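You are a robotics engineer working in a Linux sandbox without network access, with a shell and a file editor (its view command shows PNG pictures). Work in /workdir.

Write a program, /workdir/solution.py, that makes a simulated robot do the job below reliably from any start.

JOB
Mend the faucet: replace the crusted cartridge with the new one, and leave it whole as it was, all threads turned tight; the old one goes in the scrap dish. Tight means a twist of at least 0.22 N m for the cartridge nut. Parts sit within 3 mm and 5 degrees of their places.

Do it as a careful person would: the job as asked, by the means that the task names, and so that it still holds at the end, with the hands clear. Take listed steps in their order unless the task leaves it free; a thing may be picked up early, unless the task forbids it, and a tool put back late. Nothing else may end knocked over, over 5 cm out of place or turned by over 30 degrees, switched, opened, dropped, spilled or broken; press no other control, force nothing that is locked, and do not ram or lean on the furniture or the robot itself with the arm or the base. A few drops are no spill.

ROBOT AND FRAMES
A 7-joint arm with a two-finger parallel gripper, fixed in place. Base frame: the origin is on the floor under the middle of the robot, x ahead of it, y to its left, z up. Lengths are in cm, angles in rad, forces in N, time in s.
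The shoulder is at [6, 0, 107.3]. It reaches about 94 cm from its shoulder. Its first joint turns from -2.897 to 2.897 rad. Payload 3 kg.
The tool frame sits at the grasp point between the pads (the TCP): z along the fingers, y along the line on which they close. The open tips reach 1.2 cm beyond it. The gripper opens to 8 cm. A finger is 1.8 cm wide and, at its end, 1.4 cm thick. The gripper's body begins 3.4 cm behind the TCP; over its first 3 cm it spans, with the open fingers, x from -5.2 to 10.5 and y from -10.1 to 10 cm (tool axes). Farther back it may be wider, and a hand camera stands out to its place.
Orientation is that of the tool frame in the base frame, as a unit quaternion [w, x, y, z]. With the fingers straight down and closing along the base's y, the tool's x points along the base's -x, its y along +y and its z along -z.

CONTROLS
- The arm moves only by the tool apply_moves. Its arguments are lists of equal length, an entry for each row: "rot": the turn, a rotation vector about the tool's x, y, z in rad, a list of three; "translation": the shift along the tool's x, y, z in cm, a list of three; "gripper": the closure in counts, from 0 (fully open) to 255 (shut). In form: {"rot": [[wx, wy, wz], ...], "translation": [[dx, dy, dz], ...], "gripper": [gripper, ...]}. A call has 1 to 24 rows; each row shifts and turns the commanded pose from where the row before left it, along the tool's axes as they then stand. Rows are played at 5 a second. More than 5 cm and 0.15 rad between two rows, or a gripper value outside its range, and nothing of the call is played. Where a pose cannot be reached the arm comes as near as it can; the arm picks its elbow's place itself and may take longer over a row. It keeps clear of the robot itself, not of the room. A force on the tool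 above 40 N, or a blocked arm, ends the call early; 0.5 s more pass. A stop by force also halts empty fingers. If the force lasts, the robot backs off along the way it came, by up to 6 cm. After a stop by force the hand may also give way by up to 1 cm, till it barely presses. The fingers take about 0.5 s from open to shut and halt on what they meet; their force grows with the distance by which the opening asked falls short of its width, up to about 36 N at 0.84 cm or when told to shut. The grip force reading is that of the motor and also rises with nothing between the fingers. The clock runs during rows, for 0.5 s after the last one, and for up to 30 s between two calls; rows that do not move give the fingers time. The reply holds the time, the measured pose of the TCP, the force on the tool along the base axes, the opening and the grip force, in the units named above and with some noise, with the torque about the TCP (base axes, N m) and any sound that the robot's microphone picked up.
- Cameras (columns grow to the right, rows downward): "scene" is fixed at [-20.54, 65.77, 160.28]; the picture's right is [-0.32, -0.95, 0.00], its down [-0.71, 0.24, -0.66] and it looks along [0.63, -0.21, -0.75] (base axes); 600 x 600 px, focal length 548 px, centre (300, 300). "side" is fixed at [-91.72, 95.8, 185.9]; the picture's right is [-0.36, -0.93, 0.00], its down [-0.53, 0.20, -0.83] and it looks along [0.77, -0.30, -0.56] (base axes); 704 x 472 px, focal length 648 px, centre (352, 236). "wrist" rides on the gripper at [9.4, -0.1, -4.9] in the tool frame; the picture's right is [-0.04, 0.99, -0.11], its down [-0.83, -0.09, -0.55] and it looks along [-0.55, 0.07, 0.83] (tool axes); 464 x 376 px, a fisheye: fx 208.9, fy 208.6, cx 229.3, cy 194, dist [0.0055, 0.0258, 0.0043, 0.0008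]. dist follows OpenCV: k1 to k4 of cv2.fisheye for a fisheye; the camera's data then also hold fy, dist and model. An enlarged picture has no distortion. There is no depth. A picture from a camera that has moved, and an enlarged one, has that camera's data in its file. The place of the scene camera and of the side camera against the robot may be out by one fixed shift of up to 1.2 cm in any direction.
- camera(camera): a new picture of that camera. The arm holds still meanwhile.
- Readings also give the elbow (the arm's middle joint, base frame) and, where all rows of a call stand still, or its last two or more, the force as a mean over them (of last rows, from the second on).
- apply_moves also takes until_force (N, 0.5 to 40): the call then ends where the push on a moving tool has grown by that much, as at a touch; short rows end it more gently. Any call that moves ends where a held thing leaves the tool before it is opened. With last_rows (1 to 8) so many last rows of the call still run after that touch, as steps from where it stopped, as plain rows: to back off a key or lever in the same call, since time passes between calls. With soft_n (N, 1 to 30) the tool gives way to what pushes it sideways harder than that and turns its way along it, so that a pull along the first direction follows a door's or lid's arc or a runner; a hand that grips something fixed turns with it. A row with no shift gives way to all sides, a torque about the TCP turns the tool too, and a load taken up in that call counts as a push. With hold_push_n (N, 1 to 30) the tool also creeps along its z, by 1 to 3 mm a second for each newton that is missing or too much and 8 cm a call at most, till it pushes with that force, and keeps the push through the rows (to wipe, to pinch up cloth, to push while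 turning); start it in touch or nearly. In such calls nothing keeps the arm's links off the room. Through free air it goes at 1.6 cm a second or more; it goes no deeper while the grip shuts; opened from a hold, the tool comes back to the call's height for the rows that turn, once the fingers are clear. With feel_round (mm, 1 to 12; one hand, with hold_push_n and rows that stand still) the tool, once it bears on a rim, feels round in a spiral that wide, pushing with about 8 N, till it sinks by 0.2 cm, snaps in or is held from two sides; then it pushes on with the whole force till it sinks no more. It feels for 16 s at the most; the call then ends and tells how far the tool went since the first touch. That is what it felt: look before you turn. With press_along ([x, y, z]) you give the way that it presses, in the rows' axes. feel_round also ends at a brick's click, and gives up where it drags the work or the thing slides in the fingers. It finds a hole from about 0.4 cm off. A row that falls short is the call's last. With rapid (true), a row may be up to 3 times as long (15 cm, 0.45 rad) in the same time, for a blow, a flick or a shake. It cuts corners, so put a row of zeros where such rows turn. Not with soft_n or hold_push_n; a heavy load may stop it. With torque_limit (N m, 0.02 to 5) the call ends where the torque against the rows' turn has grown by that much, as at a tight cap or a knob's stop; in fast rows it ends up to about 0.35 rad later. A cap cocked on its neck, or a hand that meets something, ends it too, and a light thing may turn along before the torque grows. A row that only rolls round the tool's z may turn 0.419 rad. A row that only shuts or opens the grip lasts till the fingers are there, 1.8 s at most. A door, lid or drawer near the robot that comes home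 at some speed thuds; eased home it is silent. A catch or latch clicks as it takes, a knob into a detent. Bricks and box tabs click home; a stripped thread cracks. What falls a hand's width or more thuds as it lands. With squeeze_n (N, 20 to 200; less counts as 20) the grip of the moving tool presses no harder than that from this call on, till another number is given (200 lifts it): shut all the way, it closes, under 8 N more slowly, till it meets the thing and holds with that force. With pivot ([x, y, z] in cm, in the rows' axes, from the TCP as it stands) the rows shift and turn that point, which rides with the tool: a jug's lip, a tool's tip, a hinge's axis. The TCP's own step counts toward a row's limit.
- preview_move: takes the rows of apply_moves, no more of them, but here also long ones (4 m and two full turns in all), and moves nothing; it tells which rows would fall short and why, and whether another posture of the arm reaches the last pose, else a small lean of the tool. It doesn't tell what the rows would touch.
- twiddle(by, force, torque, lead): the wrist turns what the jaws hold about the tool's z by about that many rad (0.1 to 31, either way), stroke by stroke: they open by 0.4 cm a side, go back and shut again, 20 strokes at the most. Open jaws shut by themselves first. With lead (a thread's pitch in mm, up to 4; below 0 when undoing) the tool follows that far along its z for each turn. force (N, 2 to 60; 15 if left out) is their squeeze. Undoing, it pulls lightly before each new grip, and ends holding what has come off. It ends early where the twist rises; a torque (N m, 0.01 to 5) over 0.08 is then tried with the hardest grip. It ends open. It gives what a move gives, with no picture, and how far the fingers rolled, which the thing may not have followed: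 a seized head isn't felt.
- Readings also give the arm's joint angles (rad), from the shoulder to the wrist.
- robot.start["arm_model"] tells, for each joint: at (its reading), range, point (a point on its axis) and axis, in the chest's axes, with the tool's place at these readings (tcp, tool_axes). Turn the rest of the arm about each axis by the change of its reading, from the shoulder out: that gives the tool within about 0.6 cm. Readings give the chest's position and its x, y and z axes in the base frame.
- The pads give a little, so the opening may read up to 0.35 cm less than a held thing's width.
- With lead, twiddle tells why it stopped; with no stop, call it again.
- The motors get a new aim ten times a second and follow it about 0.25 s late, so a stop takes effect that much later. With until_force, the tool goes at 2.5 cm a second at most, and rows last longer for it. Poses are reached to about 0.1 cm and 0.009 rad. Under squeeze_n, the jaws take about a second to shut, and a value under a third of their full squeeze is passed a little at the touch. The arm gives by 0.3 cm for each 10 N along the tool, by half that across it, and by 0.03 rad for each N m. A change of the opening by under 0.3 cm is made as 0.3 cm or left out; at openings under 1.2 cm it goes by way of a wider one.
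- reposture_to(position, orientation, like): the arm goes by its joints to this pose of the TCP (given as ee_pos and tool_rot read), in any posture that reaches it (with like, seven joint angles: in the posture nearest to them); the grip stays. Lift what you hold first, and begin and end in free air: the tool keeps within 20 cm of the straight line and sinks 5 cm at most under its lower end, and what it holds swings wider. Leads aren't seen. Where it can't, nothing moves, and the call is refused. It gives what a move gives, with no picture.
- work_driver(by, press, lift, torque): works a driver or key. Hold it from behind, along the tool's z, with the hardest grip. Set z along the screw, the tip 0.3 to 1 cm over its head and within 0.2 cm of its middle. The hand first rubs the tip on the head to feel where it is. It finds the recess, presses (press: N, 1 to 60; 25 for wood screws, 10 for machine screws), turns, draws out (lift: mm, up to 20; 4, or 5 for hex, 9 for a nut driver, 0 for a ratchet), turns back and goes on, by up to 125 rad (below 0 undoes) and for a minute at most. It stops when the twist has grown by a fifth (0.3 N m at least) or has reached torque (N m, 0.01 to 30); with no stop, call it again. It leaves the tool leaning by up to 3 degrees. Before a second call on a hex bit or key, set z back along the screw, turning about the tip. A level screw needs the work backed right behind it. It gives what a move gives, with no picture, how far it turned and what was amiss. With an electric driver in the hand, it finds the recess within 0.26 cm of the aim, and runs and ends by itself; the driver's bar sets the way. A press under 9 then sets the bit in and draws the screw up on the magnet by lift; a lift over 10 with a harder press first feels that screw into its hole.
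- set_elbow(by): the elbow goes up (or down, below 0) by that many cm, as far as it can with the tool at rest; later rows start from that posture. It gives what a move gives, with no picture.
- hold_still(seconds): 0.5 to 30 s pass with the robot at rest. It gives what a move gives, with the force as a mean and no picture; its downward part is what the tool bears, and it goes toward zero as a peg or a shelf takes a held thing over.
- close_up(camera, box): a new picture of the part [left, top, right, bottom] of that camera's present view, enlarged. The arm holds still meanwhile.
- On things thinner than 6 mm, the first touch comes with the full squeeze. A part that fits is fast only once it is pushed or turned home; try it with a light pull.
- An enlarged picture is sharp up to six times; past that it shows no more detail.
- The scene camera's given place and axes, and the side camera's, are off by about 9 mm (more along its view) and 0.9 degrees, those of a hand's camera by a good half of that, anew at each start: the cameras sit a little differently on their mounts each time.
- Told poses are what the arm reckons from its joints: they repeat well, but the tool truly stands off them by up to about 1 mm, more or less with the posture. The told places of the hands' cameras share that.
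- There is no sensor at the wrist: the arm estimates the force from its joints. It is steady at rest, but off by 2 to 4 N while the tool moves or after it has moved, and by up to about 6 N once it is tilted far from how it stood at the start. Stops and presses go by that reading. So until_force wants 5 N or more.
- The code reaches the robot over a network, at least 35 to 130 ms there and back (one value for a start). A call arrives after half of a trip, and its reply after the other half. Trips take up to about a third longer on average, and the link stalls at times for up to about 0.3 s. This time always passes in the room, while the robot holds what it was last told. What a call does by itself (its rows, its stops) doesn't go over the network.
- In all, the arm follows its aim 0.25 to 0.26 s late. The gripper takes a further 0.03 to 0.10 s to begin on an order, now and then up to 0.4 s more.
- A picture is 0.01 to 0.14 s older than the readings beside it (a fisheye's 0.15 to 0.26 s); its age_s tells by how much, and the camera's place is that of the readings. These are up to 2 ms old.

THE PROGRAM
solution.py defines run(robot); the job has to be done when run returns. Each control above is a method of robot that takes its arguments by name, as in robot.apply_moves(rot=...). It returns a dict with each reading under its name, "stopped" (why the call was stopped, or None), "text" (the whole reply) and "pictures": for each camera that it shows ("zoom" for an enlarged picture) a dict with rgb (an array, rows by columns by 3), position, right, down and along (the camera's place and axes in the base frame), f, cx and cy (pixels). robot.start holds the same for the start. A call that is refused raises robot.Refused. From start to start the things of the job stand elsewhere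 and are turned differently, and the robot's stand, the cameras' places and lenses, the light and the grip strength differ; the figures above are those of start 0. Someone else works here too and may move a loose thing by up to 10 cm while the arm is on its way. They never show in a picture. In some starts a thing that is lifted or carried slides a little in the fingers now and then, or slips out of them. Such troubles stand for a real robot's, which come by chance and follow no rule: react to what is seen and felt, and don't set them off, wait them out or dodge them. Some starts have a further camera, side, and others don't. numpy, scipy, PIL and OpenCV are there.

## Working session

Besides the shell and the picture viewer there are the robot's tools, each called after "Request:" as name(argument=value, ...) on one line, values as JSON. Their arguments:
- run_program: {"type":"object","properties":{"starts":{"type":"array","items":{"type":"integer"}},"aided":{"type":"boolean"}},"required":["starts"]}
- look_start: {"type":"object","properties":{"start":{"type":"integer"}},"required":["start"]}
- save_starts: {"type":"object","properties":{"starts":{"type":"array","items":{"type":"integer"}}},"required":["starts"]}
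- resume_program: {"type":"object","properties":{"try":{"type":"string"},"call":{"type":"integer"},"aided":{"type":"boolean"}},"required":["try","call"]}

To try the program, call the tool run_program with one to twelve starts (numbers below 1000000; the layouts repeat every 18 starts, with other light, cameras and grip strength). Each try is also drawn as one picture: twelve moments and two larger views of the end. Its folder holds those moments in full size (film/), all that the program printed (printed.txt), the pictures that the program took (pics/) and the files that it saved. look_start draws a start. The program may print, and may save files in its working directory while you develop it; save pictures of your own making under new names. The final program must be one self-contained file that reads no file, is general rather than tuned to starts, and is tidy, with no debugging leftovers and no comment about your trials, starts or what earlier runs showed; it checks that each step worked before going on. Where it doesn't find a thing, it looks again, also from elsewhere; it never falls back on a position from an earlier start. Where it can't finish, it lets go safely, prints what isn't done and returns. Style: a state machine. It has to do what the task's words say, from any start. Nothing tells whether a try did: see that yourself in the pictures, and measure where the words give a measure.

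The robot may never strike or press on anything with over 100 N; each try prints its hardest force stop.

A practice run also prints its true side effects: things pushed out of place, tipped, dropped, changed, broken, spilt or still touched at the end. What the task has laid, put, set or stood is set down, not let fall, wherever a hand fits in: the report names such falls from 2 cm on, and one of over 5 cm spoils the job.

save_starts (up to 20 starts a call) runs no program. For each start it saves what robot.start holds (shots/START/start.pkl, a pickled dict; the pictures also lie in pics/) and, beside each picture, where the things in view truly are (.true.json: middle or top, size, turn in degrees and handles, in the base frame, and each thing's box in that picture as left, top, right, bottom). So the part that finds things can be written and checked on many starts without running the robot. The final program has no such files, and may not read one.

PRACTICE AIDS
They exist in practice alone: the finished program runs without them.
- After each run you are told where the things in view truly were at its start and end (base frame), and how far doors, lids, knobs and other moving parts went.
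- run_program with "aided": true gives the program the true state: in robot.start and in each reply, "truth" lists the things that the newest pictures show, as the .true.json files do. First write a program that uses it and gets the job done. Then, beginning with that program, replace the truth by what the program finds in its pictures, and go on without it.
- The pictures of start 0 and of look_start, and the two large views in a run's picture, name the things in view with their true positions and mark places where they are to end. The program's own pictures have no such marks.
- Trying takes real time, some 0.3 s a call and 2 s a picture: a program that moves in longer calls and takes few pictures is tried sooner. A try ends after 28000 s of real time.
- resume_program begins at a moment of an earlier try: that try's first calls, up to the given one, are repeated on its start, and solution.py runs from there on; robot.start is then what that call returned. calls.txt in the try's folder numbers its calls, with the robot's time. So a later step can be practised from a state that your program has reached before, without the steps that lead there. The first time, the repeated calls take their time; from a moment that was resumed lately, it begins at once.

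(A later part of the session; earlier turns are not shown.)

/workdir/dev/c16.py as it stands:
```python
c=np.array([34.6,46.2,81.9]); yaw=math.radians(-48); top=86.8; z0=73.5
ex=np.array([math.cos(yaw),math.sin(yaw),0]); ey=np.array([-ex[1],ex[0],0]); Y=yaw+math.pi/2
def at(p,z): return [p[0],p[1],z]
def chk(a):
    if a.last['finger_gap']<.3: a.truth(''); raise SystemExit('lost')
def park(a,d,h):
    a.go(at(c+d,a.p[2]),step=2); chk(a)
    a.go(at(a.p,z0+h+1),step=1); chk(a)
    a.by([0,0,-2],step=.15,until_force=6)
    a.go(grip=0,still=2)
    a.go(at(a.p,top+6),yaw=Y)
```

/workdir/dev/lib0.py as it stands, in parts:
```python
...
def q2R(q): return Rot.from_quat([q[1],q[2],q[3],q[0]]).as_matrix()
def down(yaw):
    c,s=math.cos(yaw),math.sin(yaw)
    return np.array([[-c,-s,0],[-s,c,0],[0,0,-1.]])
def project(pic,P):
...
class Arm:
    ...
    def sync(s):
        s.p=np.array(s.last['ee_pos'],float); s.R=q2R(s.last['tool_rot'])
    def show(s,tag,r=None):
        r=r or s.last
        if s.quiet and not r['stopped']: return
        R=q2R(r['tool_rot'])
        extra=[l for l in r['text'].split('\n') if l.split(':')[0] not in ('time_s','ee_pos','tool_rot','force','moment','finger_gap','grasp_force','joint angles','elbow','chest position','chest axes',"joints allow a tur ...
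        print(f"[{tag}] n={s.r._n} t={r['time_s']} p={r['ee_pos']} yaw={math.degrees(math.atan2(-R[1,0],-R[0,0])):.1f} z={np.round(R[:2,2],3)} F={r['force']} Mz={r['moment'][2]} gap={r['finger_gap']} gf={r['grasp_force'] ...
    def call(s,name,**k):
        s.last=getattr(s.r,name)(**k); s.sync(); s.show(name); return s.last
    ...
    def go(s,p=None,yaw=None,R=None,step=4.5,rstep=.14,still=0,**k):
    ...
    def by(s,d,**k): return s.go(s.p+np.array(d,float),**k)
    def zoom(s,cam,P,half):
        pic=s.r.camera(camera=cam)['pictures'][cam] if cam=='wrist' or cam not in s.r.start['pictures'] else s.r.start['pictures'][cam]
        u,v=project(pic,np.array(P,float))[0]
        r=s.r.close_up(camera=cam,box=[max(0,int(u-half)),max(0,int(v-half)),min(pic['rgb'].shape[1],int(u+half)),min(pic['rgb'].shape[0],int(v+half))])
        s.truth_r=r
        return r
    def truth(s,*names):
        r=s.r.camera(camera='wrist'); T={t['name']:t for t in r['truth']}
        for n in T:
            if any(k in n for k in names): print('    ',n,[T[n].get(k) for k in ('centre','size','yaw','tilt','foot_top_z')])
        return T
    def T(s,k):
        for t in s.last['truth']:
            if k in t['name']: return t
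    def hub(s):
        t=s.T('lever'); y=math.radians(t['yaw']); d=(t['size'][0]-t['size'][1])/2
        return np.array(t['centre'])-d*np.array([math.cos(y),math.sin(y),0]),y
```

View /workdir/dev/a.png

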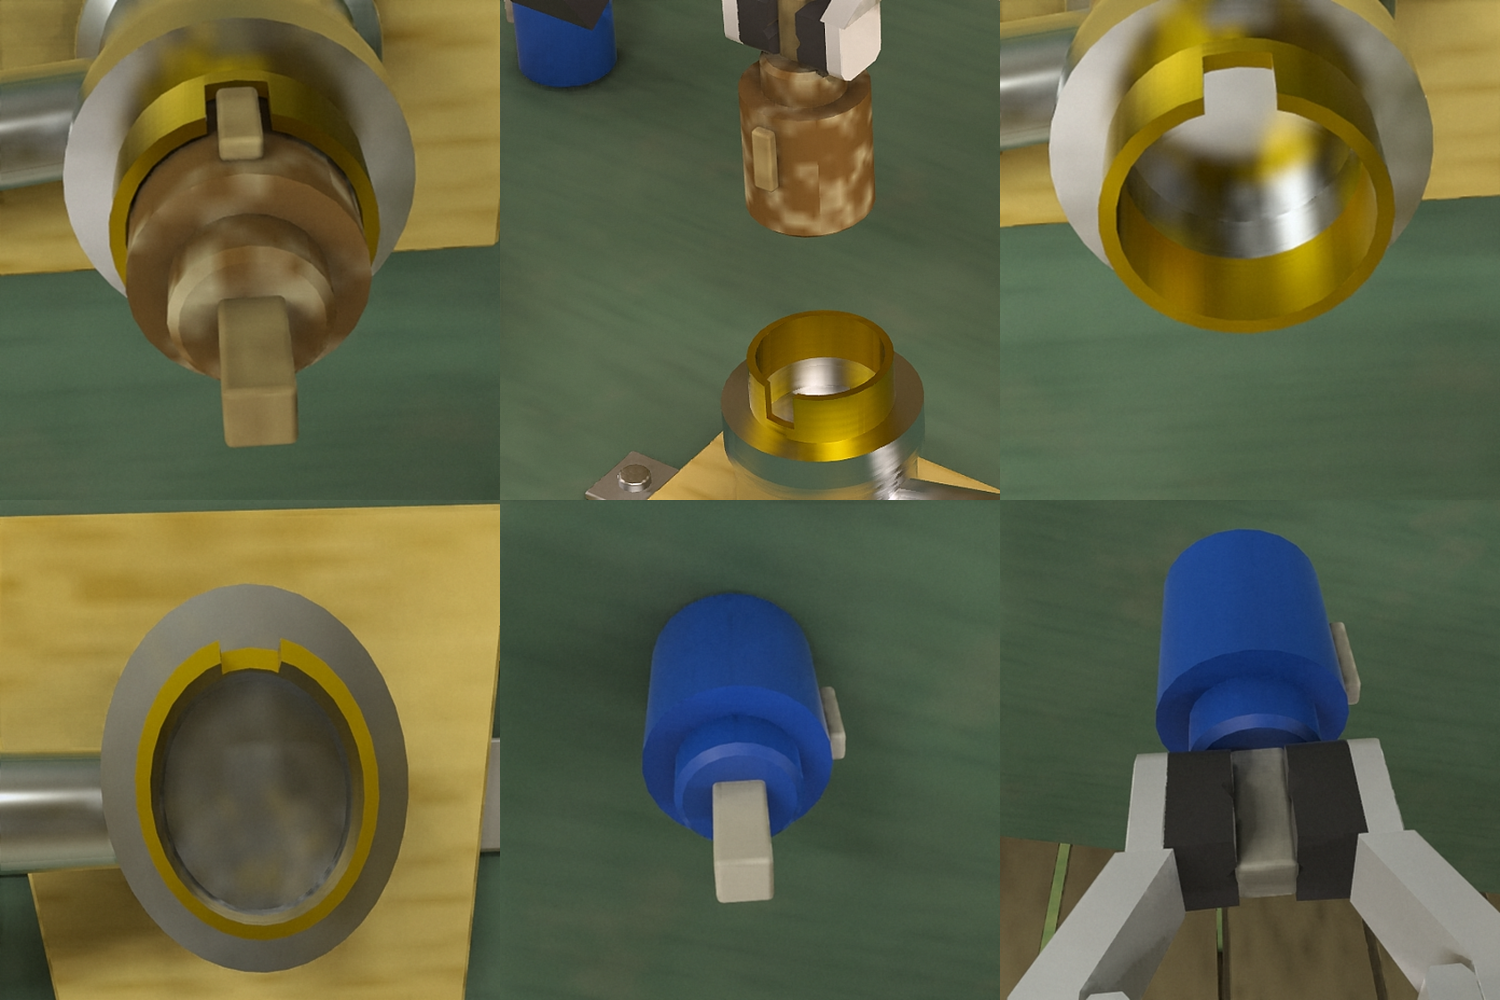

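```bash
cd /workdir; cat >> dev/lib0.py <<'E'
    def exact(s,p,yaw,n=2,**k):
        s.go(p,yaw,**k)
        for i in range(n):
            s.sync(); s.go(p,yaw,tag='fix')
E
cat > dev/e3.py <<'E'
def run(robot):
    a=Arm(robot,255); a.watch=('new',); a.truth()
    a.go(still=3,hold_push_n=15,feel_round=5); print(a.last['stopped'])
    a.by([0,0,-3],step=.15,until_force=25)
    a.go(still=2,grip=0); a.by([0,0,8]); a.quiet=True
    a.watch=('nut',); a.go([15.6,49.3,90],Y); T=a.truth('nut'); n=T['cartridge nut']['centre']
    a.exact(at(n,n[2]+.5),Y+.6,step=1); a.go(grip=255,still=3,squeeze_n=25)
    a.go(at(n,90),step=1); a.go(at(c,90),Y+1.5,step=2); a.quiet=False; a.exact(at(c,88),Y+1.5,step=1)
    a.go(at(c,84.5),step=.4,until_force=6)
    a.by([0,0,-2],step=.15,until_force=6)
    for i in range(3):
        r=a.call('twiddle',by=12,force=30,lead=1.5,torque=.35)
        if r['stopped']: break
    a.grip=60
    a.go(grip=255,still=3,squeeze_n=200)
    for i in range(4): a.go(R=a.R@Rot.from_rotvec([0,0,.01]).as_matrix(),still=2)
E
cat dev/lib0.py dev/c16.py dev/e3.py > solution.py; tail -2 runs/010*/calls.txt
```

```text
84 209.2 s apply_moves
85 211.4 s apply_moves
```

Request:
resume_program(try="010_start16", call=85, aided=true)

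```text
start 16: the program ran to its end; ended at 333 s after 25 calls; force stops 0; side effects: faucet nut is still touched; picture: runs/011_start16/film.png
truly, at the start (base frame, cm): new cartridge middle [31.4, 75.4, 76.9], turned -117.0 degrees; faucet shroud middle [34.6, 46.2, 81.9], turned -48.0 degrees; faucet lever middle [37.1, 43.5, 85.4], turned -48.0 degrees; faucet scrap top [62.2, 20.0, 73.9], turned -68.0 degrees
truly, at the end (base frame, cm): new cartridge middle [34.5, 46.2, 82.5], turned -48.0 degrees; cartridge nut middle [34.6, 46.2, 82.0], turned -73.0 degrees; faucet shroud middle [21.4, 63.9, 75.3], turned -48.0 degrees; faucet lever middle [16.4, 54.4, 74.9], turned -48.0 degrees; crusted cartridge middle [62.3, 20.0, 77.3], turned -48.0 degrees; faucet scrap top [62.2, 20.0, 73.9], turned -68.0 degrees; leaflet middle [64.6, 53.9, 86.7], turned -68.0 degrees; scrap dish middle [62.2, 20.0, 74.9], turned -68.0 degrees
5.9]]
[mv] n=15 t=242.4 p=[34.52, 46.2, 88.17] yaw=128.0 z=[ 0.001 -0.003] F=[-1.4, 0.4, 0.6] Mz=-0.01 gap=5.05 gf=21.6 stop=  ('ridge nut', [34.5, 46.2, 87.7], -110.0, 0)
[fix] n=16 t=243.1 p=[34.65, 46.29, 87.96] yaw=128.0 z=[ 0.001 -0.003] F=[-1.9, 0.2, -0.1] Mz=0.03 gap=5.05 gf=22.0 stop=  ('ridge nut', [34.6, 46.3, 87.5], -110.0, 0)
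[fix] n=17 t=244.1 p=[34.55, 46.15, 88.0] yaw=127.8 z=[0.004 0.003] F=[-0.9, 0.2, -0.9] Mz=0.02 gap=5.05 gf=21.8 stop=  ('ridge nut', [34.5, 46.1, 87.5], -111.0, 0)
[mv] n=18 t=246.4 p=[34.55, 46.14, 84.5] yaw=127.8 z=[0.004 0.003] F=[-0.4, -0.8, -1.5] Mz=0.12 gap=5.05 gf=22.0 stop=  ('ridge nut', [34.5, 46.1, 84.0], -111.0, 0)
[mv] n=19 t=249.5 p=[34.63, 46.22, 82.97] yaw=127.8 z=[0.004 0.003] F=[-2.0, -0.8, -1.0] Mz=0.24 gap=5.05 gf=22.0 stop=stopped in row 13: the force on the tool changed by as much   ('ridge nut', [34.6, 46.2, 82.4], -111.0, 0)
[twiddle] n=20 t=291.1 p=[34.63, 46.22, 82.75] yaw=-20.0 z=[-0.001 -0.006] F=[2.2, 0.4, -1.2] Mz=-0.09 gap=6.44 gf=0.1 stop= ['mean force: [1.77, 0.13, -1.51]', 'fingers rolled: 12.008', 'strokes: 5'] ('ridge nut', [34.6, 46.2, 82.2], -78.0, 0)
[twiddle] n=21 t=327.0 p=[34.62, 46.23, 82.69] yaw=33.8 z=[-0.008 -0.007] F=[-0.6, -1.4, -1.1] Mz=-0.02 gap=6.49 gf=0.0 stop=the twist at the wrist rose to the torque asked for ['mean force: [-0.68, -1.5, -1.19]', 'fingers rolled: 6.021', 'strokes: 4', 'stopped: the twist at the wrist rose to the torque asked for'] ('ridge nut', [34.6, 46.2, 82.0], -72.0, 0)
[mv] n=22 t=328.6 p=[34.62, 46.23, 82.69] yaw=33.6 z=[-0.009 -0.005] F=[0.5, -2.6, -1.3] Mz=-0.09 gap=4.9 gf=44.4 stop= ['mean force: [-0.47, -1.59, -0.99]'] ('ridge nut', [34.6, 46.2, 82.0], -72.0, 0)
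[mv] n=23 t=329.7 p=[34.61, 46.22, 82.69] yaw=33.4 z=[-0.008 -0.007] F=[0.0, -1.5, -1.4] Mz=-0.46 gap=4.9 gf=45.3 stop= ['mean force: [-0.42, -1.03, -2.02]'] ('ridge nut', [34.6, 46.2, 82.0], -72.0, 0)
[mv] n=24 t=330.9 p=[34.6, 46.22, 82.68] yaw=33.0 z=[-0.009 -0.005] F=[0.4, -0.8, -2.0] Mz=0.34 gap=4.9 gf=45.3 stop= ['mean force: [0.5, -0.84, -1.67]'] ('ridge nut', [34.6, 46.2, 82.0], -72.0, 0)
[mv] n=25 t=332.1 p=[34.6, 46.21, 82.68] yaw=32.5 z=[-0.007 -0.006] F=[1.7, -1.1, -1.7] Mz=0.3 gap=4.9 gf=44.9 stop= ['mean force: [0.58, -0.41, -1.37]'] ('ridge nut', [34.6, 46.2, 82.0], -72.0, 0)
[mv] n=26 t=333.3 p=[34.59, 46.21, 82.67] yaw=32.0 z=[-0.009 -0.005] F=[-0.1, 1.3, -1.0] Mz=0.27 gap=4.9 gf=44.8 stop= ['mean force: [0.6, 0.05, -0.66]'] ('ridge nut', [34.6, 46.2, 82.0], -73.0, 0)
```

```bash
cd /workdir; head -c 1800 runs/011*/printed.txt
```

```text
[mv] n=3 t=219.8 p=[34.78, 46.13, 85.3] yaw=132.1 z=[0.001 0.002] F=[-1.0, -1.2, 2.2] Mz=0.09 gap=0.87 gf=27.6 stop=stopped in row 4: it sank and bears again, or is held from t ['mean force: [0.02, -0.77, 6.56]', 'the tool went since the first touch: [0.23, 0.0, -2.55]'] ('cartridge', [34.5, 46.2, 82.5], -48.0, 0)
stopped in row 4: it sank and bears again, or is held from two sides; the commanded pose is now the measured one
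[mv] n=4 t=221.9 p=[34.79, 46.13, 85.3] yaw=132.0 z=[0.001 0.002] F=[-0.8, -1.2, 1.9] Mz=0.0 gap=0.87 gf=27.4 stop=stopped in row 8: the force on the tool changed by as much a  ('cartridge', [34.5, 46.2, 82.5], -48.0, 0)
[mv] n=5 t=223.5 p=[34.79, 46.13, 85.3] yaw=132.0 z=[0.001 0.002] F=[-0.4, -0.6, 0.3] Mz=0.0 gap=8.01 gf=0.1 stop= ['mean force: [-0.36, -0.67, 0.39]'] ('cartridge', [34.5, 46.2, 82.5], -48.0, 0)
[mv] n=6 t=224.5 p=[34.78, 46.07, 93.28] yaw=132.0 z=[0.001 0.002] F=[-0.1, -2.9, -0.6] Mz=-0.27 gap=8.01 gf=0.1 stop=  ('cartridge', [34.5, 46.2, 82.5], -48.0, 0)
     cartridge nut [[15.6, 49.3, 74.7], [5.1, 5.1, 2.4], -162.0, 0, [73.5, 75.9]]
[mv] n=15 t=242.4 p=[34.52, 46.2, 88.17] yaw=128.0 z=[ 0.001 -0.003] F=[-1.4, 0.4, 0.6] Mz=-0.01 gap=5.05 gf=21.6 stop=  ('ridge nut', [34.5, 46.2, 87.7], -110.0, 0)
[fix] n=16 t=243.1 p=[34.65, 46.29, 87.96] yaw=128.0 z=[ 0.001 -0.003] F=[-1.9, 0.2, -0.1] Mz=0.03 gap=5.05 gf=22.0 stop=  ('ridge nut', [34.6, 46.3, 87.5], -110.0, 0)
[fix] n=17 t=244.1 p=[34.55, 46.15, 88.0] yaw=127.8 z=[0.004 0.003] F=[-0.9, 0.2, -0.9] Mz=0.02 gap=5.05 gf=21.8 stop=  ('ridge nut', [34.5, 46.1, 87.5], -111.0, 0)
[mv] n=18 t=246.4 p=[34.55, 46.14, 84.5] yaw=127.8 z=[0.004 0.003] F=[-0.4, -0.8, -1.5] Mz=0.12 gap=5.05 gf=22.0 stop=  ('ridge nut', [34.5, 46.1, 84.0], -111.0, 0)
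[mv] n=19 t=249.5 p=[34.63, 46.22, 82.97] ya
```

```bash
cd /workdir; cat > dev/e3.py <<'E'
def run(robot):
    a=Arm(robot,60); a.watch=('nut',); a.truth(); a.quiet=True
    def m():
        v=[robot.hold_still(seconds=.5)['moment'][2] for i in range(3)]
        print(a.last['joint angles'][6],a.T('nut')['yaw'],a.last['moment'][2],v,a.last['finger_gap'],a.last.get('heard',''),end=' | ')
    m(); a.go(grip=255,still=3,squeeze_n=200); m()
    for d,n in ((-.01,5),(-.05,8),(-.2,3),(.2,3),(.05,8),(.03,12)):
        print('\n',d)
        for i in range(n): a.go(R=a.R@Rot.from_rotvec([0,0,d]).as_matrix()); m()
E
cat dev/lib0.py dev/c16.py dev/e3.py > solution.py; tail -7 runs/011*/calls.txt
```

```text
104 291.1 s twiddle
105 327.0 s twiddle
106 328.6 s apply_moves
107 329.7 s apply_moves
108 330.9 s apply_moves
109 332.1 s apply_moves
110 333.3 s apply_moves
```

Request:
resume_program(try="011_start16", call=105, aided=true)

```text
start 16: the program ran to its end; ended at 493 s after 164 calls; force stops 0; side effects: faucet nut is still touched; picture: runs/012_start16/film.png
truly, at the start (base frame, cm): new cartridge middle [31.4, 75.4, 76.9], turned -117.0 degrees; faucet shroud middle [34.6, 46.2, 81.9], turned -48.0 degrees; faucet lever middle [37.1, 43.5, 85.4], turned -48.0 degrees; faucet scrap top [62.2, 20.0, 73.9], turned -68.0 degrees
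truly, at the end (base frame, cm): new cartridge middle [34.5, 46.2, 82.5], turned -49.0 degrees; cartridge nut middle [34.6, 46.2, 82.0], turned -80.0 degrees; faucet shroud middle [21.4, 63.9, 75.3], turned -48.0 degrees; faucet lever middle [16.4, 54.4, 74.9], turned -48.0 degrees; crusted cartridge middle [62.3, 20.0, 77.3], turned -48.0 degrees; faucet scrap top [62.2, 20.0, 73.9], turned -68.0 degrees; leaflet middle [64.6, 53.9, 86.7], turned -68.0 degrees; scrap dish middle [62.2, 20.0, 74.9], turned -68.0 degrees
0.379 -72.0 -0.02 [-0.02, -0.02, -0.02] 6.49  | 0.382 -72.0 -0.48 [-0.03, -0.19, -0.43] 4.9  | 
 -0.01
0.38 -72.0 -0.36 [-0.47, 0.17, -0.15] 4.9  | 0.37 -71.0 0.03 [-0.15, 0.06, 0.19] 4.9  | 0.36 -70.0 -0.05 [0.16, -0.44, -0.01] 4.9  | 0.353 -70.0 -0.48 [-0.07, 0.16, -0.36] 4.9  | 0.342 -69.0 0.02 [-0.33, 0.16, -0.04] 4.88  | 
 -0.05
0.304 -66.0 -0.33 [-0.04, -0.18, 0.22] 4.88  | 0.248 -63.0 -0.22 [0.18, -0.06, 0.12] 4.88  | 0.206 -60.0 -0.04 [0.09, 0.3, 0.06] 4.88  | 0.162 -57.0 0.04 [0.1, 0.11, 0.04] 4.88  | 0.117 -54.0 -0.02 [0.03, 0.01, -0.03] 4.88  | 0.075 -51.0 -0.02 [0.04, -0.03, 0.04] 4.88  | 0.031 -48.0 -0.07 [-0.08, -0.02, -0.09] 4.88  | -0.014 -46.0 -0.07 [-0.07, 0.0, -0.07] 4.88  | 
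 -0.2
-0.19 -34.0 -0.05 [-0.07, 0.0, -0.06] 4.88  | -0.365 -23.0 -0.05 [-0.12, -0.12, -0.04] 4.88  | -0.541 -11.0 0.02 [0.09, 0.01, 0.08] 4.88  | 
 0.2
-0.365 -23.0 -0.15 [-0.09, -0.09, -0.15] 4.88  | -0.188 -34.0 0.16 [0.22, 0.23, 0.16] 4.88  | -0.007 -46.0 0.05 [0.01, 0.04, 0.04] 4.88  | 
 0.05
0.04 -49.0 0.06 [0.1, 0.09, 0.05] 4.88  | 0.084 -51.0 0.1 [0.03, 0.08, 0.1] 4.88  | 0.127 -54.0 -0.04 [-0.08, -0.06, -0.11] 4.88  | 0.169 -57.0 -0.1 [-0.03, -0.06, -0.1] 4.88  | 0.216 -60.0 0.01 [-0.13, -0.08, 0.16] 4.88  | 0.243 -62.0 -0.06 [0.26, -0.03, -0.2] 4.88  | 0.283 -65.0 -0.03 [0.19, -0.07, -0.24] 4.88  | 0.323 -67.0 0.01 [0.1, -0.15, -0.35] 4.88  | 
 0.03
0.349 -69.0 0.33 [-0.34, 0.25, -0.16] 4.88  | 0.375 -70.0 0.57 [0.1, 0.23, 0.4] 4.88  | 0.4 -72.0 0.3 [0.56, 0.09, 0.28] 4.88  | 0.428 -73.0 0.59 [0.23, -0.04, 0.5] 4.88  | 0.449 -74.0 0.41 [0.67, 0.23, 0.37] 4.88  | 0.476 -76.0 0.5 [0.45, 0.21, 0.36] 4.9  | 0.497 -77.0 0.85 [0.69, 0.56, 0.63] 4.9  | 0.524 -77.0 0.85 [0.78, 0.35, 0.46] 4.91  | 0.548 -78.0 0.91 [0.56, 0.66, 0.34] 4.93  | 0.576 -79.0 0.8 [0.39, 0.28, 0.5] 4.95  | 0.609 -79.0 0.56 [0.38, 0.1, 0.23] 4.96  | 0.637 -80.0 0.69 [0.52, 0.37, 0.13] 5.0  |
```

```bash
cd /workdir; head -c 500 runs/012*/printed.txt
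```

```text
0.379 -72.0 -0.02 [-0.02, -0.02, -0.02] 6.49  | 0.382 -72.0 -0.48 [-0.03, -0.19, -0.43] 4.9  | 
 -0.01
0.38 -72.0 -0.36 [-0.47, 0.17, -0.15] 4.9  | 0.37 -71.0 0.03 [-0.15, 0.06, 0.19] 4.9  | 0.36 -70.0 -0.05 [0.16, -0.44, -0.01] 4.9  | 0.353 -70.0 -0.48 [-0.07, 0.16, -0.36] 4.9  | 0.342 -69.0 0.02 [-0.33, 0.16, -0.04] 4.88  | 
 -0.05
0.304 -66.0 -0.33 [-0.04, -0.18, 0.22] 4.88  | 0.248 -63.0 -0.22 [0.18, -0.06, 0.12] 4.88  | 0.206 -60.0 -0.04 [0.09, 0.3, 0.06] 4.88  | 0.162 -57.0 0.04 [0.1, 0.11
```

```bash
cd /workdir; cat > dev/e3.py <<'E'
def run(robot):
    a=Arm(robot,0); a.watch=('shroud',); a.quiet=True
    a.go(still=1); a.by([0,0,9]); a.go([21.4,63.9,90],Y); T=a.truth(); n=T['faucet shroud']['centre']
    a.exact(at(n,n[2]+.6),Y,step=1); a.go(grip=255,still=3,squeeze_n=30)
    a.go(at(n,92),step=1); a.go(at(c,92),step=2); a.exact(at(c,89),Y,step=1); a.quiet=False
    a.go(at(c,82),step=.3,until_force=6)
    for i in range(6): a.by([0,0,-.15])
    a.go(grip=0,still=2); a.watch=('lever',); a.quiet=True
    a.by([0,0,9]); a.zoom('wrist',c,45); a.truth('new'); a.go([14,57,90],Y+1.57); a.truth(); h,y=a.hub()
    a.exact(at(h,h[2]+.3),y+math.pi,step=1); a.go(grip=255,still=3,squeeze_n=30)
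    a.go(at(h,92),step=1); a.go(at(c,92),step=2); a.exact(at(c,88.5),yaw+math.pi,step=1); a.quiet=False
    a.go(at(c,85),step=.2,until_force=6)
    for i in range(6): a.by([0,0,-.15])
    a.go(grip=0,still=2);a.by([0,0,9])
E
cat dev/lib0.py dev/c16.py dev/e3.py > solution.py
```

```text
(no output)
```

Request:
resume_program(try="011_start16", call=105, aided=true)

```text
start 16: the program ran to its end; ended at 394 s after 45 calls; force stops 0; side effects: none; picture: runs/013_start16/film.png
truly, at the start (base frame, cm): new cartridge middle [31.4, 75.4, 76.9], turned -117.0 degrees; faucet shroud middle [34.6, 46.2, 81.9], turned -48.0 degrees; faucet lever middle [37.1, 43.5, 85.4], turned -48.0 degrees; faucet scrap top [62.2, 20.0, 73.9], turned -68.0 degrees
truly, at the end (base frame, cm): new cartridge middle [34.5, 46.2, 82.5], turned -48.0 degrees; cartridge nut middle [34.6, 46.2, 82.0], turned -72.0 degrees; faucet shroud middle [34.6, 46.2, 81.9], turned -48.0 degrees; faucet lever middle [37.1, 43.5, 85.4], turned -48.0 degrees; crusted cartridge middle [62.3, 20.0, 77.3], turned -48.0 degrees; faucet scrap top [62.2, 20.0, 73.9], turned -68.0 degrees; leaflet middle [64.6, 53.9, 86.7], turned -68.0 degrees; scrap dish middle [62.2, 20.0, 74.9], turned -68.0 degrees
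 z=[ 0.001 -0.002] F=[-2.3, -4.0, 8.7] Mz=0.06 gap=5.7 gf=26.9 stop=  ('et shroud', [34.6, 46.3, 82.0], -48.0, 0)
[mv] n=19 t=356.2 p=[34.63, 46.26, 82.58] yaw=41.6 z=[0.002 0.001] F=[-3.3, -5.6, 13.0] Mz=0.07 gap=5.7 gf=26.9 stop=  ('et shroud', [34.6, 46.3, 82.0], -48.0, 0)
[mv] n=20 t=357.0 p=[34.63, 46.27, 82.58] yaw=41.6 z=[0.002 0.001] F=[-3.8, -6.4, 15.4] Mz=0.06 gap=5.7 gf=27.0 stop=  ('et shroud', [34.7, 46.3, 82.0], -48.0, 0)
[mv] n=21 t=357.8 p=[34.6, 46.21, 82.49] yaw=41.6 z=[0.003 0.003] F=[-5.0, -5.6, 20.5] Mz=0.01 gap=5.7 gf=27.0 stop= ['heard: snap'] ('et shroud', [34.6, 46.2, 81.9], -48.0, 0)
[mv] n=22 t=359.6 p=[34.6, 46.21, 82.49] yaw=41.6 z=[0.003 0.003] F=[-0.2, -0.4, -0.1] Mz=0.11 gap=7.99 gf=0.0 stop= ['mean force: [-0.16, -0.26, 0.01]'] ('et shroud', [34.6, 46.2, 81.9], -48.0, 0)
     new cartridge [[34.5, 46.2, 82.5], [3.5, 3.8, 6.8], -48.0, 0, [79.1, 85.9]]
[mv] n=38 t=385.7 p=[34.55, 46.29, 85.68] yaw=131.9 z=[-0.009 -0.009] F=[-0.1, -0.4, -0.3] Mz=-0.04 gap=4.18 gf=26.6 stop=stopped in row 18: the force on the tool changed by as much   ('cet lever', [37.1, 43.5, 85.5], -48.0, 0)
[mv] n=39 t=386.5 p=[34.55, 46.29, 85.68] yaw=132.0 z=[-0.008 -0.003] F=[-0.1, 0.1, 2.3] Mz=0.0 gap=4.18 gf=26.4 stop=  ('cet lever', [37.1, 43.5, 85.5], -48.0, 0)
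[mv] n=40 t=387.2 p=[34.55, 46.29, 85.68] yaw=132.0 z=[-0.008 -0.003] F=[0.5, 2.1, 3.7] Mz=0.01 gap=4.18 gf=27.0 stop=  ('cet lever', [37.1, 43.5, 85.5], -48.0, 0)
[mv] n=41 t=388.0 p=[34.55, 46.29, 85.66] yaw=132.0 z=[-0.004 -0.   ] F=[-0.2, 0.7, 7.6] Mz=0.02 gap=4.18 gf=26.9 stop=  ('cet lever', [37.1, 43.5, 85.5], -48.0, 0)
[mv] n=42 t=388.8 p=[34.55, 46.29, 85.65] yaw=132.0 z=[-0.004 -0.   ] F=[-1.0, -0.4, 10.5] Mz=0.01 gap=4.18 gf=26.8 stop=  ('cet lever', [37.1, 43.5, 85.5], -48.0, 0)
[mv] n=43 t=389.6 p=[34.57, 46.28, 85.63] yaw=131.9 z=[-0.005  0.004] F=[-1.1, -1.4, 14.3] Mz=0.0 gap=4.18 gf=27.1 stop=  ('cet lever', [37.1, 43.5, 85.4], -48.0, 1)
[mv] n=44 t=390.4 p=[34.53, 46.31, 85.54] yaw=132.1 z=[-0.005  0.002] F=[-2.1, -1.6, 14.9] Mz=0.01 gap=4.18 gf=26.9 stop= ['heard: snap'] ('cet lever', [37.1, 43.5, 85.4], -48.0, 0)
[mv] n=45 t=392.6 p=[34.53, 46.31, 85.53] yaw=132.1 z=[-0.006  0.001] F=[0.1, -0.4, -0.2] Mz=0.02 gap=7.99 gf=0.1 stop= ['mean force: [0.11, -0.39, -0.17]'] ('cet lever', [37.1, 43.5, 85.4], -48.0, 0)
[mv] n=46 t=393.5 p=[34.41, 46.08, 93.79] yaw=132.1 z=[-0.005  0.002] F=[-1.7, -1.5, -1.2] Mz=-0.11 gap=7.99 gf=0.0 stop=  ('cet lever', [37.1, 43.5, 85.4], -48.0, 0)
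```

```bash
cd /workdir; head -c 1900 runs/013*/printed.txt
```

```text
[mv] n=15 t=353.1 p=[34.61, 46.23, 82.61] yaw=41.6 z=[0.002 0.001] F=[-0.9, -1.7, -0.8] Mz=0.05 gap=5.7 gf=26.9 stop=stopped in row 24: the force on the tool changed by as much   ('et shroud', [34.6, 46.3, 82.1], -48.0, 0)
[mv] n=16 t=353.9 p=[34.61, 46.24, 82.6] yaw=41.6 z=[0.002 0.001] F=[-1.0, -1.8, 1.7] Mz=0.05 gap=5.7 gf=26.6 stop=  ('et shroud', [34.6, 46.3, 82.1], -48.0, 0)
[mv] n=17 t=354.7 p=[34.62, 46.25, 82.59] yaw=41.6 z=[ 0.001 -0.002] F=[-1.8, -3.2, 6.6] Mz=0.06 gap=5.7 gf=27.0 stop=  ('et shroud', [34.6, 46.3, 82.0], -48.0, 0)
[mv] n=18 t=355.4 p=[34.62, 46.25, 82.59] yaw=41.6 z=[ 0.001 -0.002] F=[-2.3, -4.0, 8.7] Mz=0.06 gap=5.7 gf=26.9 stop=  ('et shroud', [34.6, 46.3, 82.0], -48.0, 0)
[mv] n=19 t=356.2 p=[34.63, 46.26, 82.58] yaw=41.6 z=[0.002 0.001] F=[-3.3, -5.6, 13.0] Mz=0.07 gap=5.7 gf=26.9 stop=  ('et shroud', [34.6, 46.3, 82.0], -48.0, 0)
[mv] n=20 t=357.0 p=[34.63, 46.27, 82.58] yaw=41.6 z=[0.002 0.001] F=[-3.8, -6.4, 15.4] Mz=0.06 gap=5.7 gf=27.0 stop=  ('et shroud', [34.7, 46.3, 82.0], -48.0, 0)
[mv] n=21 t=357.8 p=[34.6, 46.21, 82.49] yaw=41.6 z=[0.003 0.003] F=[-5.0, -5.6, 20.5] Mz=0.01 gap=5.7 gf=27.0 stop= ['heard: snap'] ('et shroud', [34.6, 46.2, 81.9], -48.0, 0)
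[mv] n=22 t=359.6 p=[34.6, 46.21, 82.49] yaw=41.6 z=[0.003 0.003] F=[-0.2, -0.4, -0.1] Mz=0.11 gap=7.99 gf=0.0 stop= ['mean force: [-0.16, -0.26, 0.01]'] ('et shroud', [34.6, 46.2, 81.9], -48.0, 0)
     new cartridge [[34.5, 46.2, 82.5], [3.5, 3.8, 6.8], -48.0, 0, [79.1, 85.9]]
[mv] n=38 t=385.7 p=[34.55, 46.29, 85.68] yaw=131.9 z=[-0.009 -0.009] F=[-0.1, -0.4, -0.3] Mz=-0.04 gap=4.18 gf=26.6 stop=stopped in row 18: the force on the tool changed by as much   ('cet lever', [37.1, 43.5, 85.5], -48.0, 0)
[mv] n=39 t=386.5 p=[34.55, 46.29, 85.68] yaw=132.0 z=[-0.008 -0.003] F=[-0.1, 0.1, 2.3] Mz=0.0 gap=4.18 gf=26.4 stop=  ('cet lever', [37.1, 43.5, 85.5], -48.0, 0)
[mv] n=40 t=38
```

```bash
cd /workdir; cat > dev/e4.py <<'E'
import cv2
from scipy import ndimage as ndi
class Lost(Exception): pass
def run(robot):
    a=Arm(robot); a.quiet=True
    seen={}; held=[None,None]
    def show(tag,r=None):
        r=a.last
        if r['stopped'] and 'as much as was asked' not in r['stopped'] and 'sank' not in r['stopped']: print(robot._n-1,r['time_s'],r['ee_pos'],r['stopped'][:70],r.get('fingers rolled',''))
        if r.get('heard'): print(' heard',r['heard'],r['force'][2],end=';')
        for t in r['truth']:
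            if 'centre' not in t: continue
            n=t['name']; p=np.array(t['centre'])
            if n==held[0]:
                rel=q2R(r['tool_rot']).T@(p-r['ee_pos'])
                if held[1] is not None and (np.linalg.norm(rel-held[1])>.2 or abs(t['tilt']-seen[n]['tilt'])>2): print('SLIDE',robot._n-1,n,np.round(rel-held[1],1),t['tilt'])
                held[1]=rel
            elif n in seen and np.linalg.norm(p-seen[n]['centre'])>1.1: print('MOVED',robot._n-1,n,seen[n]['centre'],seen[n]['yaw'],t['centre'],t['yaw'],t['tilt'],'tool',r['ee_pos'])
            seen[n]=t
    a.show=show; show('')
    try: job(a,robot,seen,held)
    except Lost:
        a.call('hold_still',seconds=2); a.by([0,0,8]); a.truth(held[0]); print('LOST',held[0])
        a.zoom('scene',seen[held[0]]['centre'],50)
def job(a,robot,T,held):
    c=np.array(T['faucet shroud']['centre']); yaw=math.radians(T['faucet lever']['yaw'])
    ex=np.array([math.cos(yaw),math.sin(yaw),0]); top=T['faucet lever']['foot_top_z'][1]; s=T['faucet lever']['size'][0]/11.1; z0=top-12.7*s
    Y=yaw+math.pi/2; at=lambda p,z:[p[0],p[1],z]
    def look(): a.last=dict(a.last,truth=robot.camera(camera='wrist')['truth']); a.show('')
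    def chk():
        if a.last['finger_gap']<.3 or 'left the tool' in (a.last['stopped'] or ''): raise Lost
    a.go(at(a.p,max(a.p[2],106))); a.go(at(c,106),Y); look()
    L=T['leaflet']; ly=math.radians(L['yaw']); ln=np.array([-math.sin(ly),math.cos(ly),0]); print('leaflet gap',round((L['centre']-c)@ln-L['size'][1]/2,1),'s',round(s,3),end=' ')
    G=np.stack(np.meshgrid(np.arange(-20,90.),np.arange(-40,100.),[z0],indexing='ij'),-1)[:,:,0]; pic=robot.start['pictures']['scene']
    uv=project(pic,G.reshape(-1,3)).reshape(*G.shape[:2],2).astype('f4'); im=cv2.remap(pic['rgb'],uv[...,0],uv[...,1],1).astype(float)
    free=ndi.distance_transform_edt(im[...,1]>im[...,0]*1.03)>7
    def spot(y):
        ok=free.copy(); R=down(y)
        for o in ((0,8),(0,-8),(0,0),(9,0),(4,0),(0,4),(0,-4)):
            q=G+R[:,0]*o[0]+R[:,1]*o[1]; d=(q-c)*[1,1,0]
            ok&=np.linalg.norm(d-np.clip(d@ex,0,17)[...,None]*ex,axis=-1)>8.5
            ok&=np.linalg.norm((q-T['new cartridge']['centre'])[...,:2],axis=-1)>8
            ok&=(L['centre']-q)@ln>12
        for n in ('faucet lever','faucet shroud'):
            ok&=np.linalg.norm((G-T[n]['centre'])[...,:2],axis=-1)>12
        return G.reshape(-1,3)[np.argmin(np.linalg.norm(G-c,axis=-1)+1e3*~ok)]
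    def setdown(p,y,h):
        a.go(at(p,a.p[2]),y,step=2); chk()
        a.go(at(a.p,z0+h+2),step=1,until_force=10); chk()
        a.by([0,0,-3],step=.15,until_force=6); chk(); release()
    def release():
        a.go(grip=255); held[:]=None,None
        a.go(grip=0,still=1); a.go(at(a.p,top+6))
    def take(n,p,y,f=30):
        a.go(at(p,top+6),y); 
        if callable(f): pass
        a.exact(at(p,p[2]+4),y,n=1); a.go(p,step=1,until_force=10); a.go(grip=255,still=2,squeeze_n=f); held[:]=n,None; chk()
    def pull(h): a.by([0,0,1.6],step=.15); chk(); a.by([0,0,h-1.6],step=.7); chk()
    def put(z,y,hi,snap):
        a.go(at(a.p,hi),step=1.5); chk(); a.go(at(c,hi),y,step=2); chk(); look()
        p=a.hub()[0] if 'lever' in held[0] else np.array(T[held[0]]['centre'])
        a.sync(); a.exact(at(a.p+c-p,hi),y)
        a.go(at(a.p,z-.5),step=.4,until_force=6); chk(); print(' rest',round(T[held[0]]['centre'][2]-z0,1),end=' ')
        if snap:
            for i in range(9):
                a.by([0,0,-.15])
                if a.last.get('heard'): break
    take('faucet lever',at(c,top-1.1),Y+1.57); print('grip',a.last['grasp_force']); pull(5); setdown(spot(Y+1.57),Y+1.57,1.6)
    take('faucet shroud',at(c,c[2]+.6),Y); pull(7); setdown(spot(Y),Y,2.3)
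    a.go(at(c,top+6),Y); look()
    a.exact(at(c,z0+8.75*s),Y,step=1); held[:]='cartridge nut',None
    a.call('twiddle',by=-28,force=30,lead=-1.5); a.grip=255; chk(); pull(6); a.go(yaw=Y); chk(); setdown(spot(Y),Y,1.6)
    take('crusted cartridge',at(c,z0+11.35*s),Y); pull(6); a.go(at(T['scrap dish']['centre'],top+5),step=2); chk(); look(); setdown(T['scrap dish']['centre'],Y,6.2)
    a.go(at(a.p,top+8)); a.go(at(T['new cartridge']['centre'],top+8)); look(); t=T['new cartridge']
    d=(math.radians(t['yaw'])-yaw+math.pi/2)%math.pi-math.pi/2; k=math.radians(t['yaw'])-yaw-d
    take('new cartridge',at(t['centre'],z0+5.9*s),Y+d); put(z0+11.3*s,Y-k,top+4,0); a.go(still=3,hold_push_n=15,feel_round=5); release()
    a.go(at(T['cartridge nut']['centre'],top+6),Y); look(); t=T['cartridge nut']
    take('cartridge nut',at(t['centre'],z0+1.7),Y); put(z0+8.7*s,Y,top+3,0); held[:]=None,None
    a.call('twiddle',by=28,force=30,lead=1.5,torque=.35); a.go(grip=0); a.go(at(a.p,top+6)); a.go(yaw=Y)
    a.go(at(T['faucet shroud']['centre'],top+6),Y); look(); t=T['faucet shroud']
    take('faucet shroud',at(t['centre'],z0+2.4),Y); put(z0+8.7*s,Y,top+4,1); release()
    a.go(at(T['faucet lever']['centre'],top+6),Y); look(); h,y=a.hub()
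    take('faucet lever',at(h,z0+1.7),y+math.pi); put(top-1,Y+1.57,top+3,1); release()
    print('END')
E
cat dev/lib0.py dev/e4.py > solution.py
```

```text
(no output)
```

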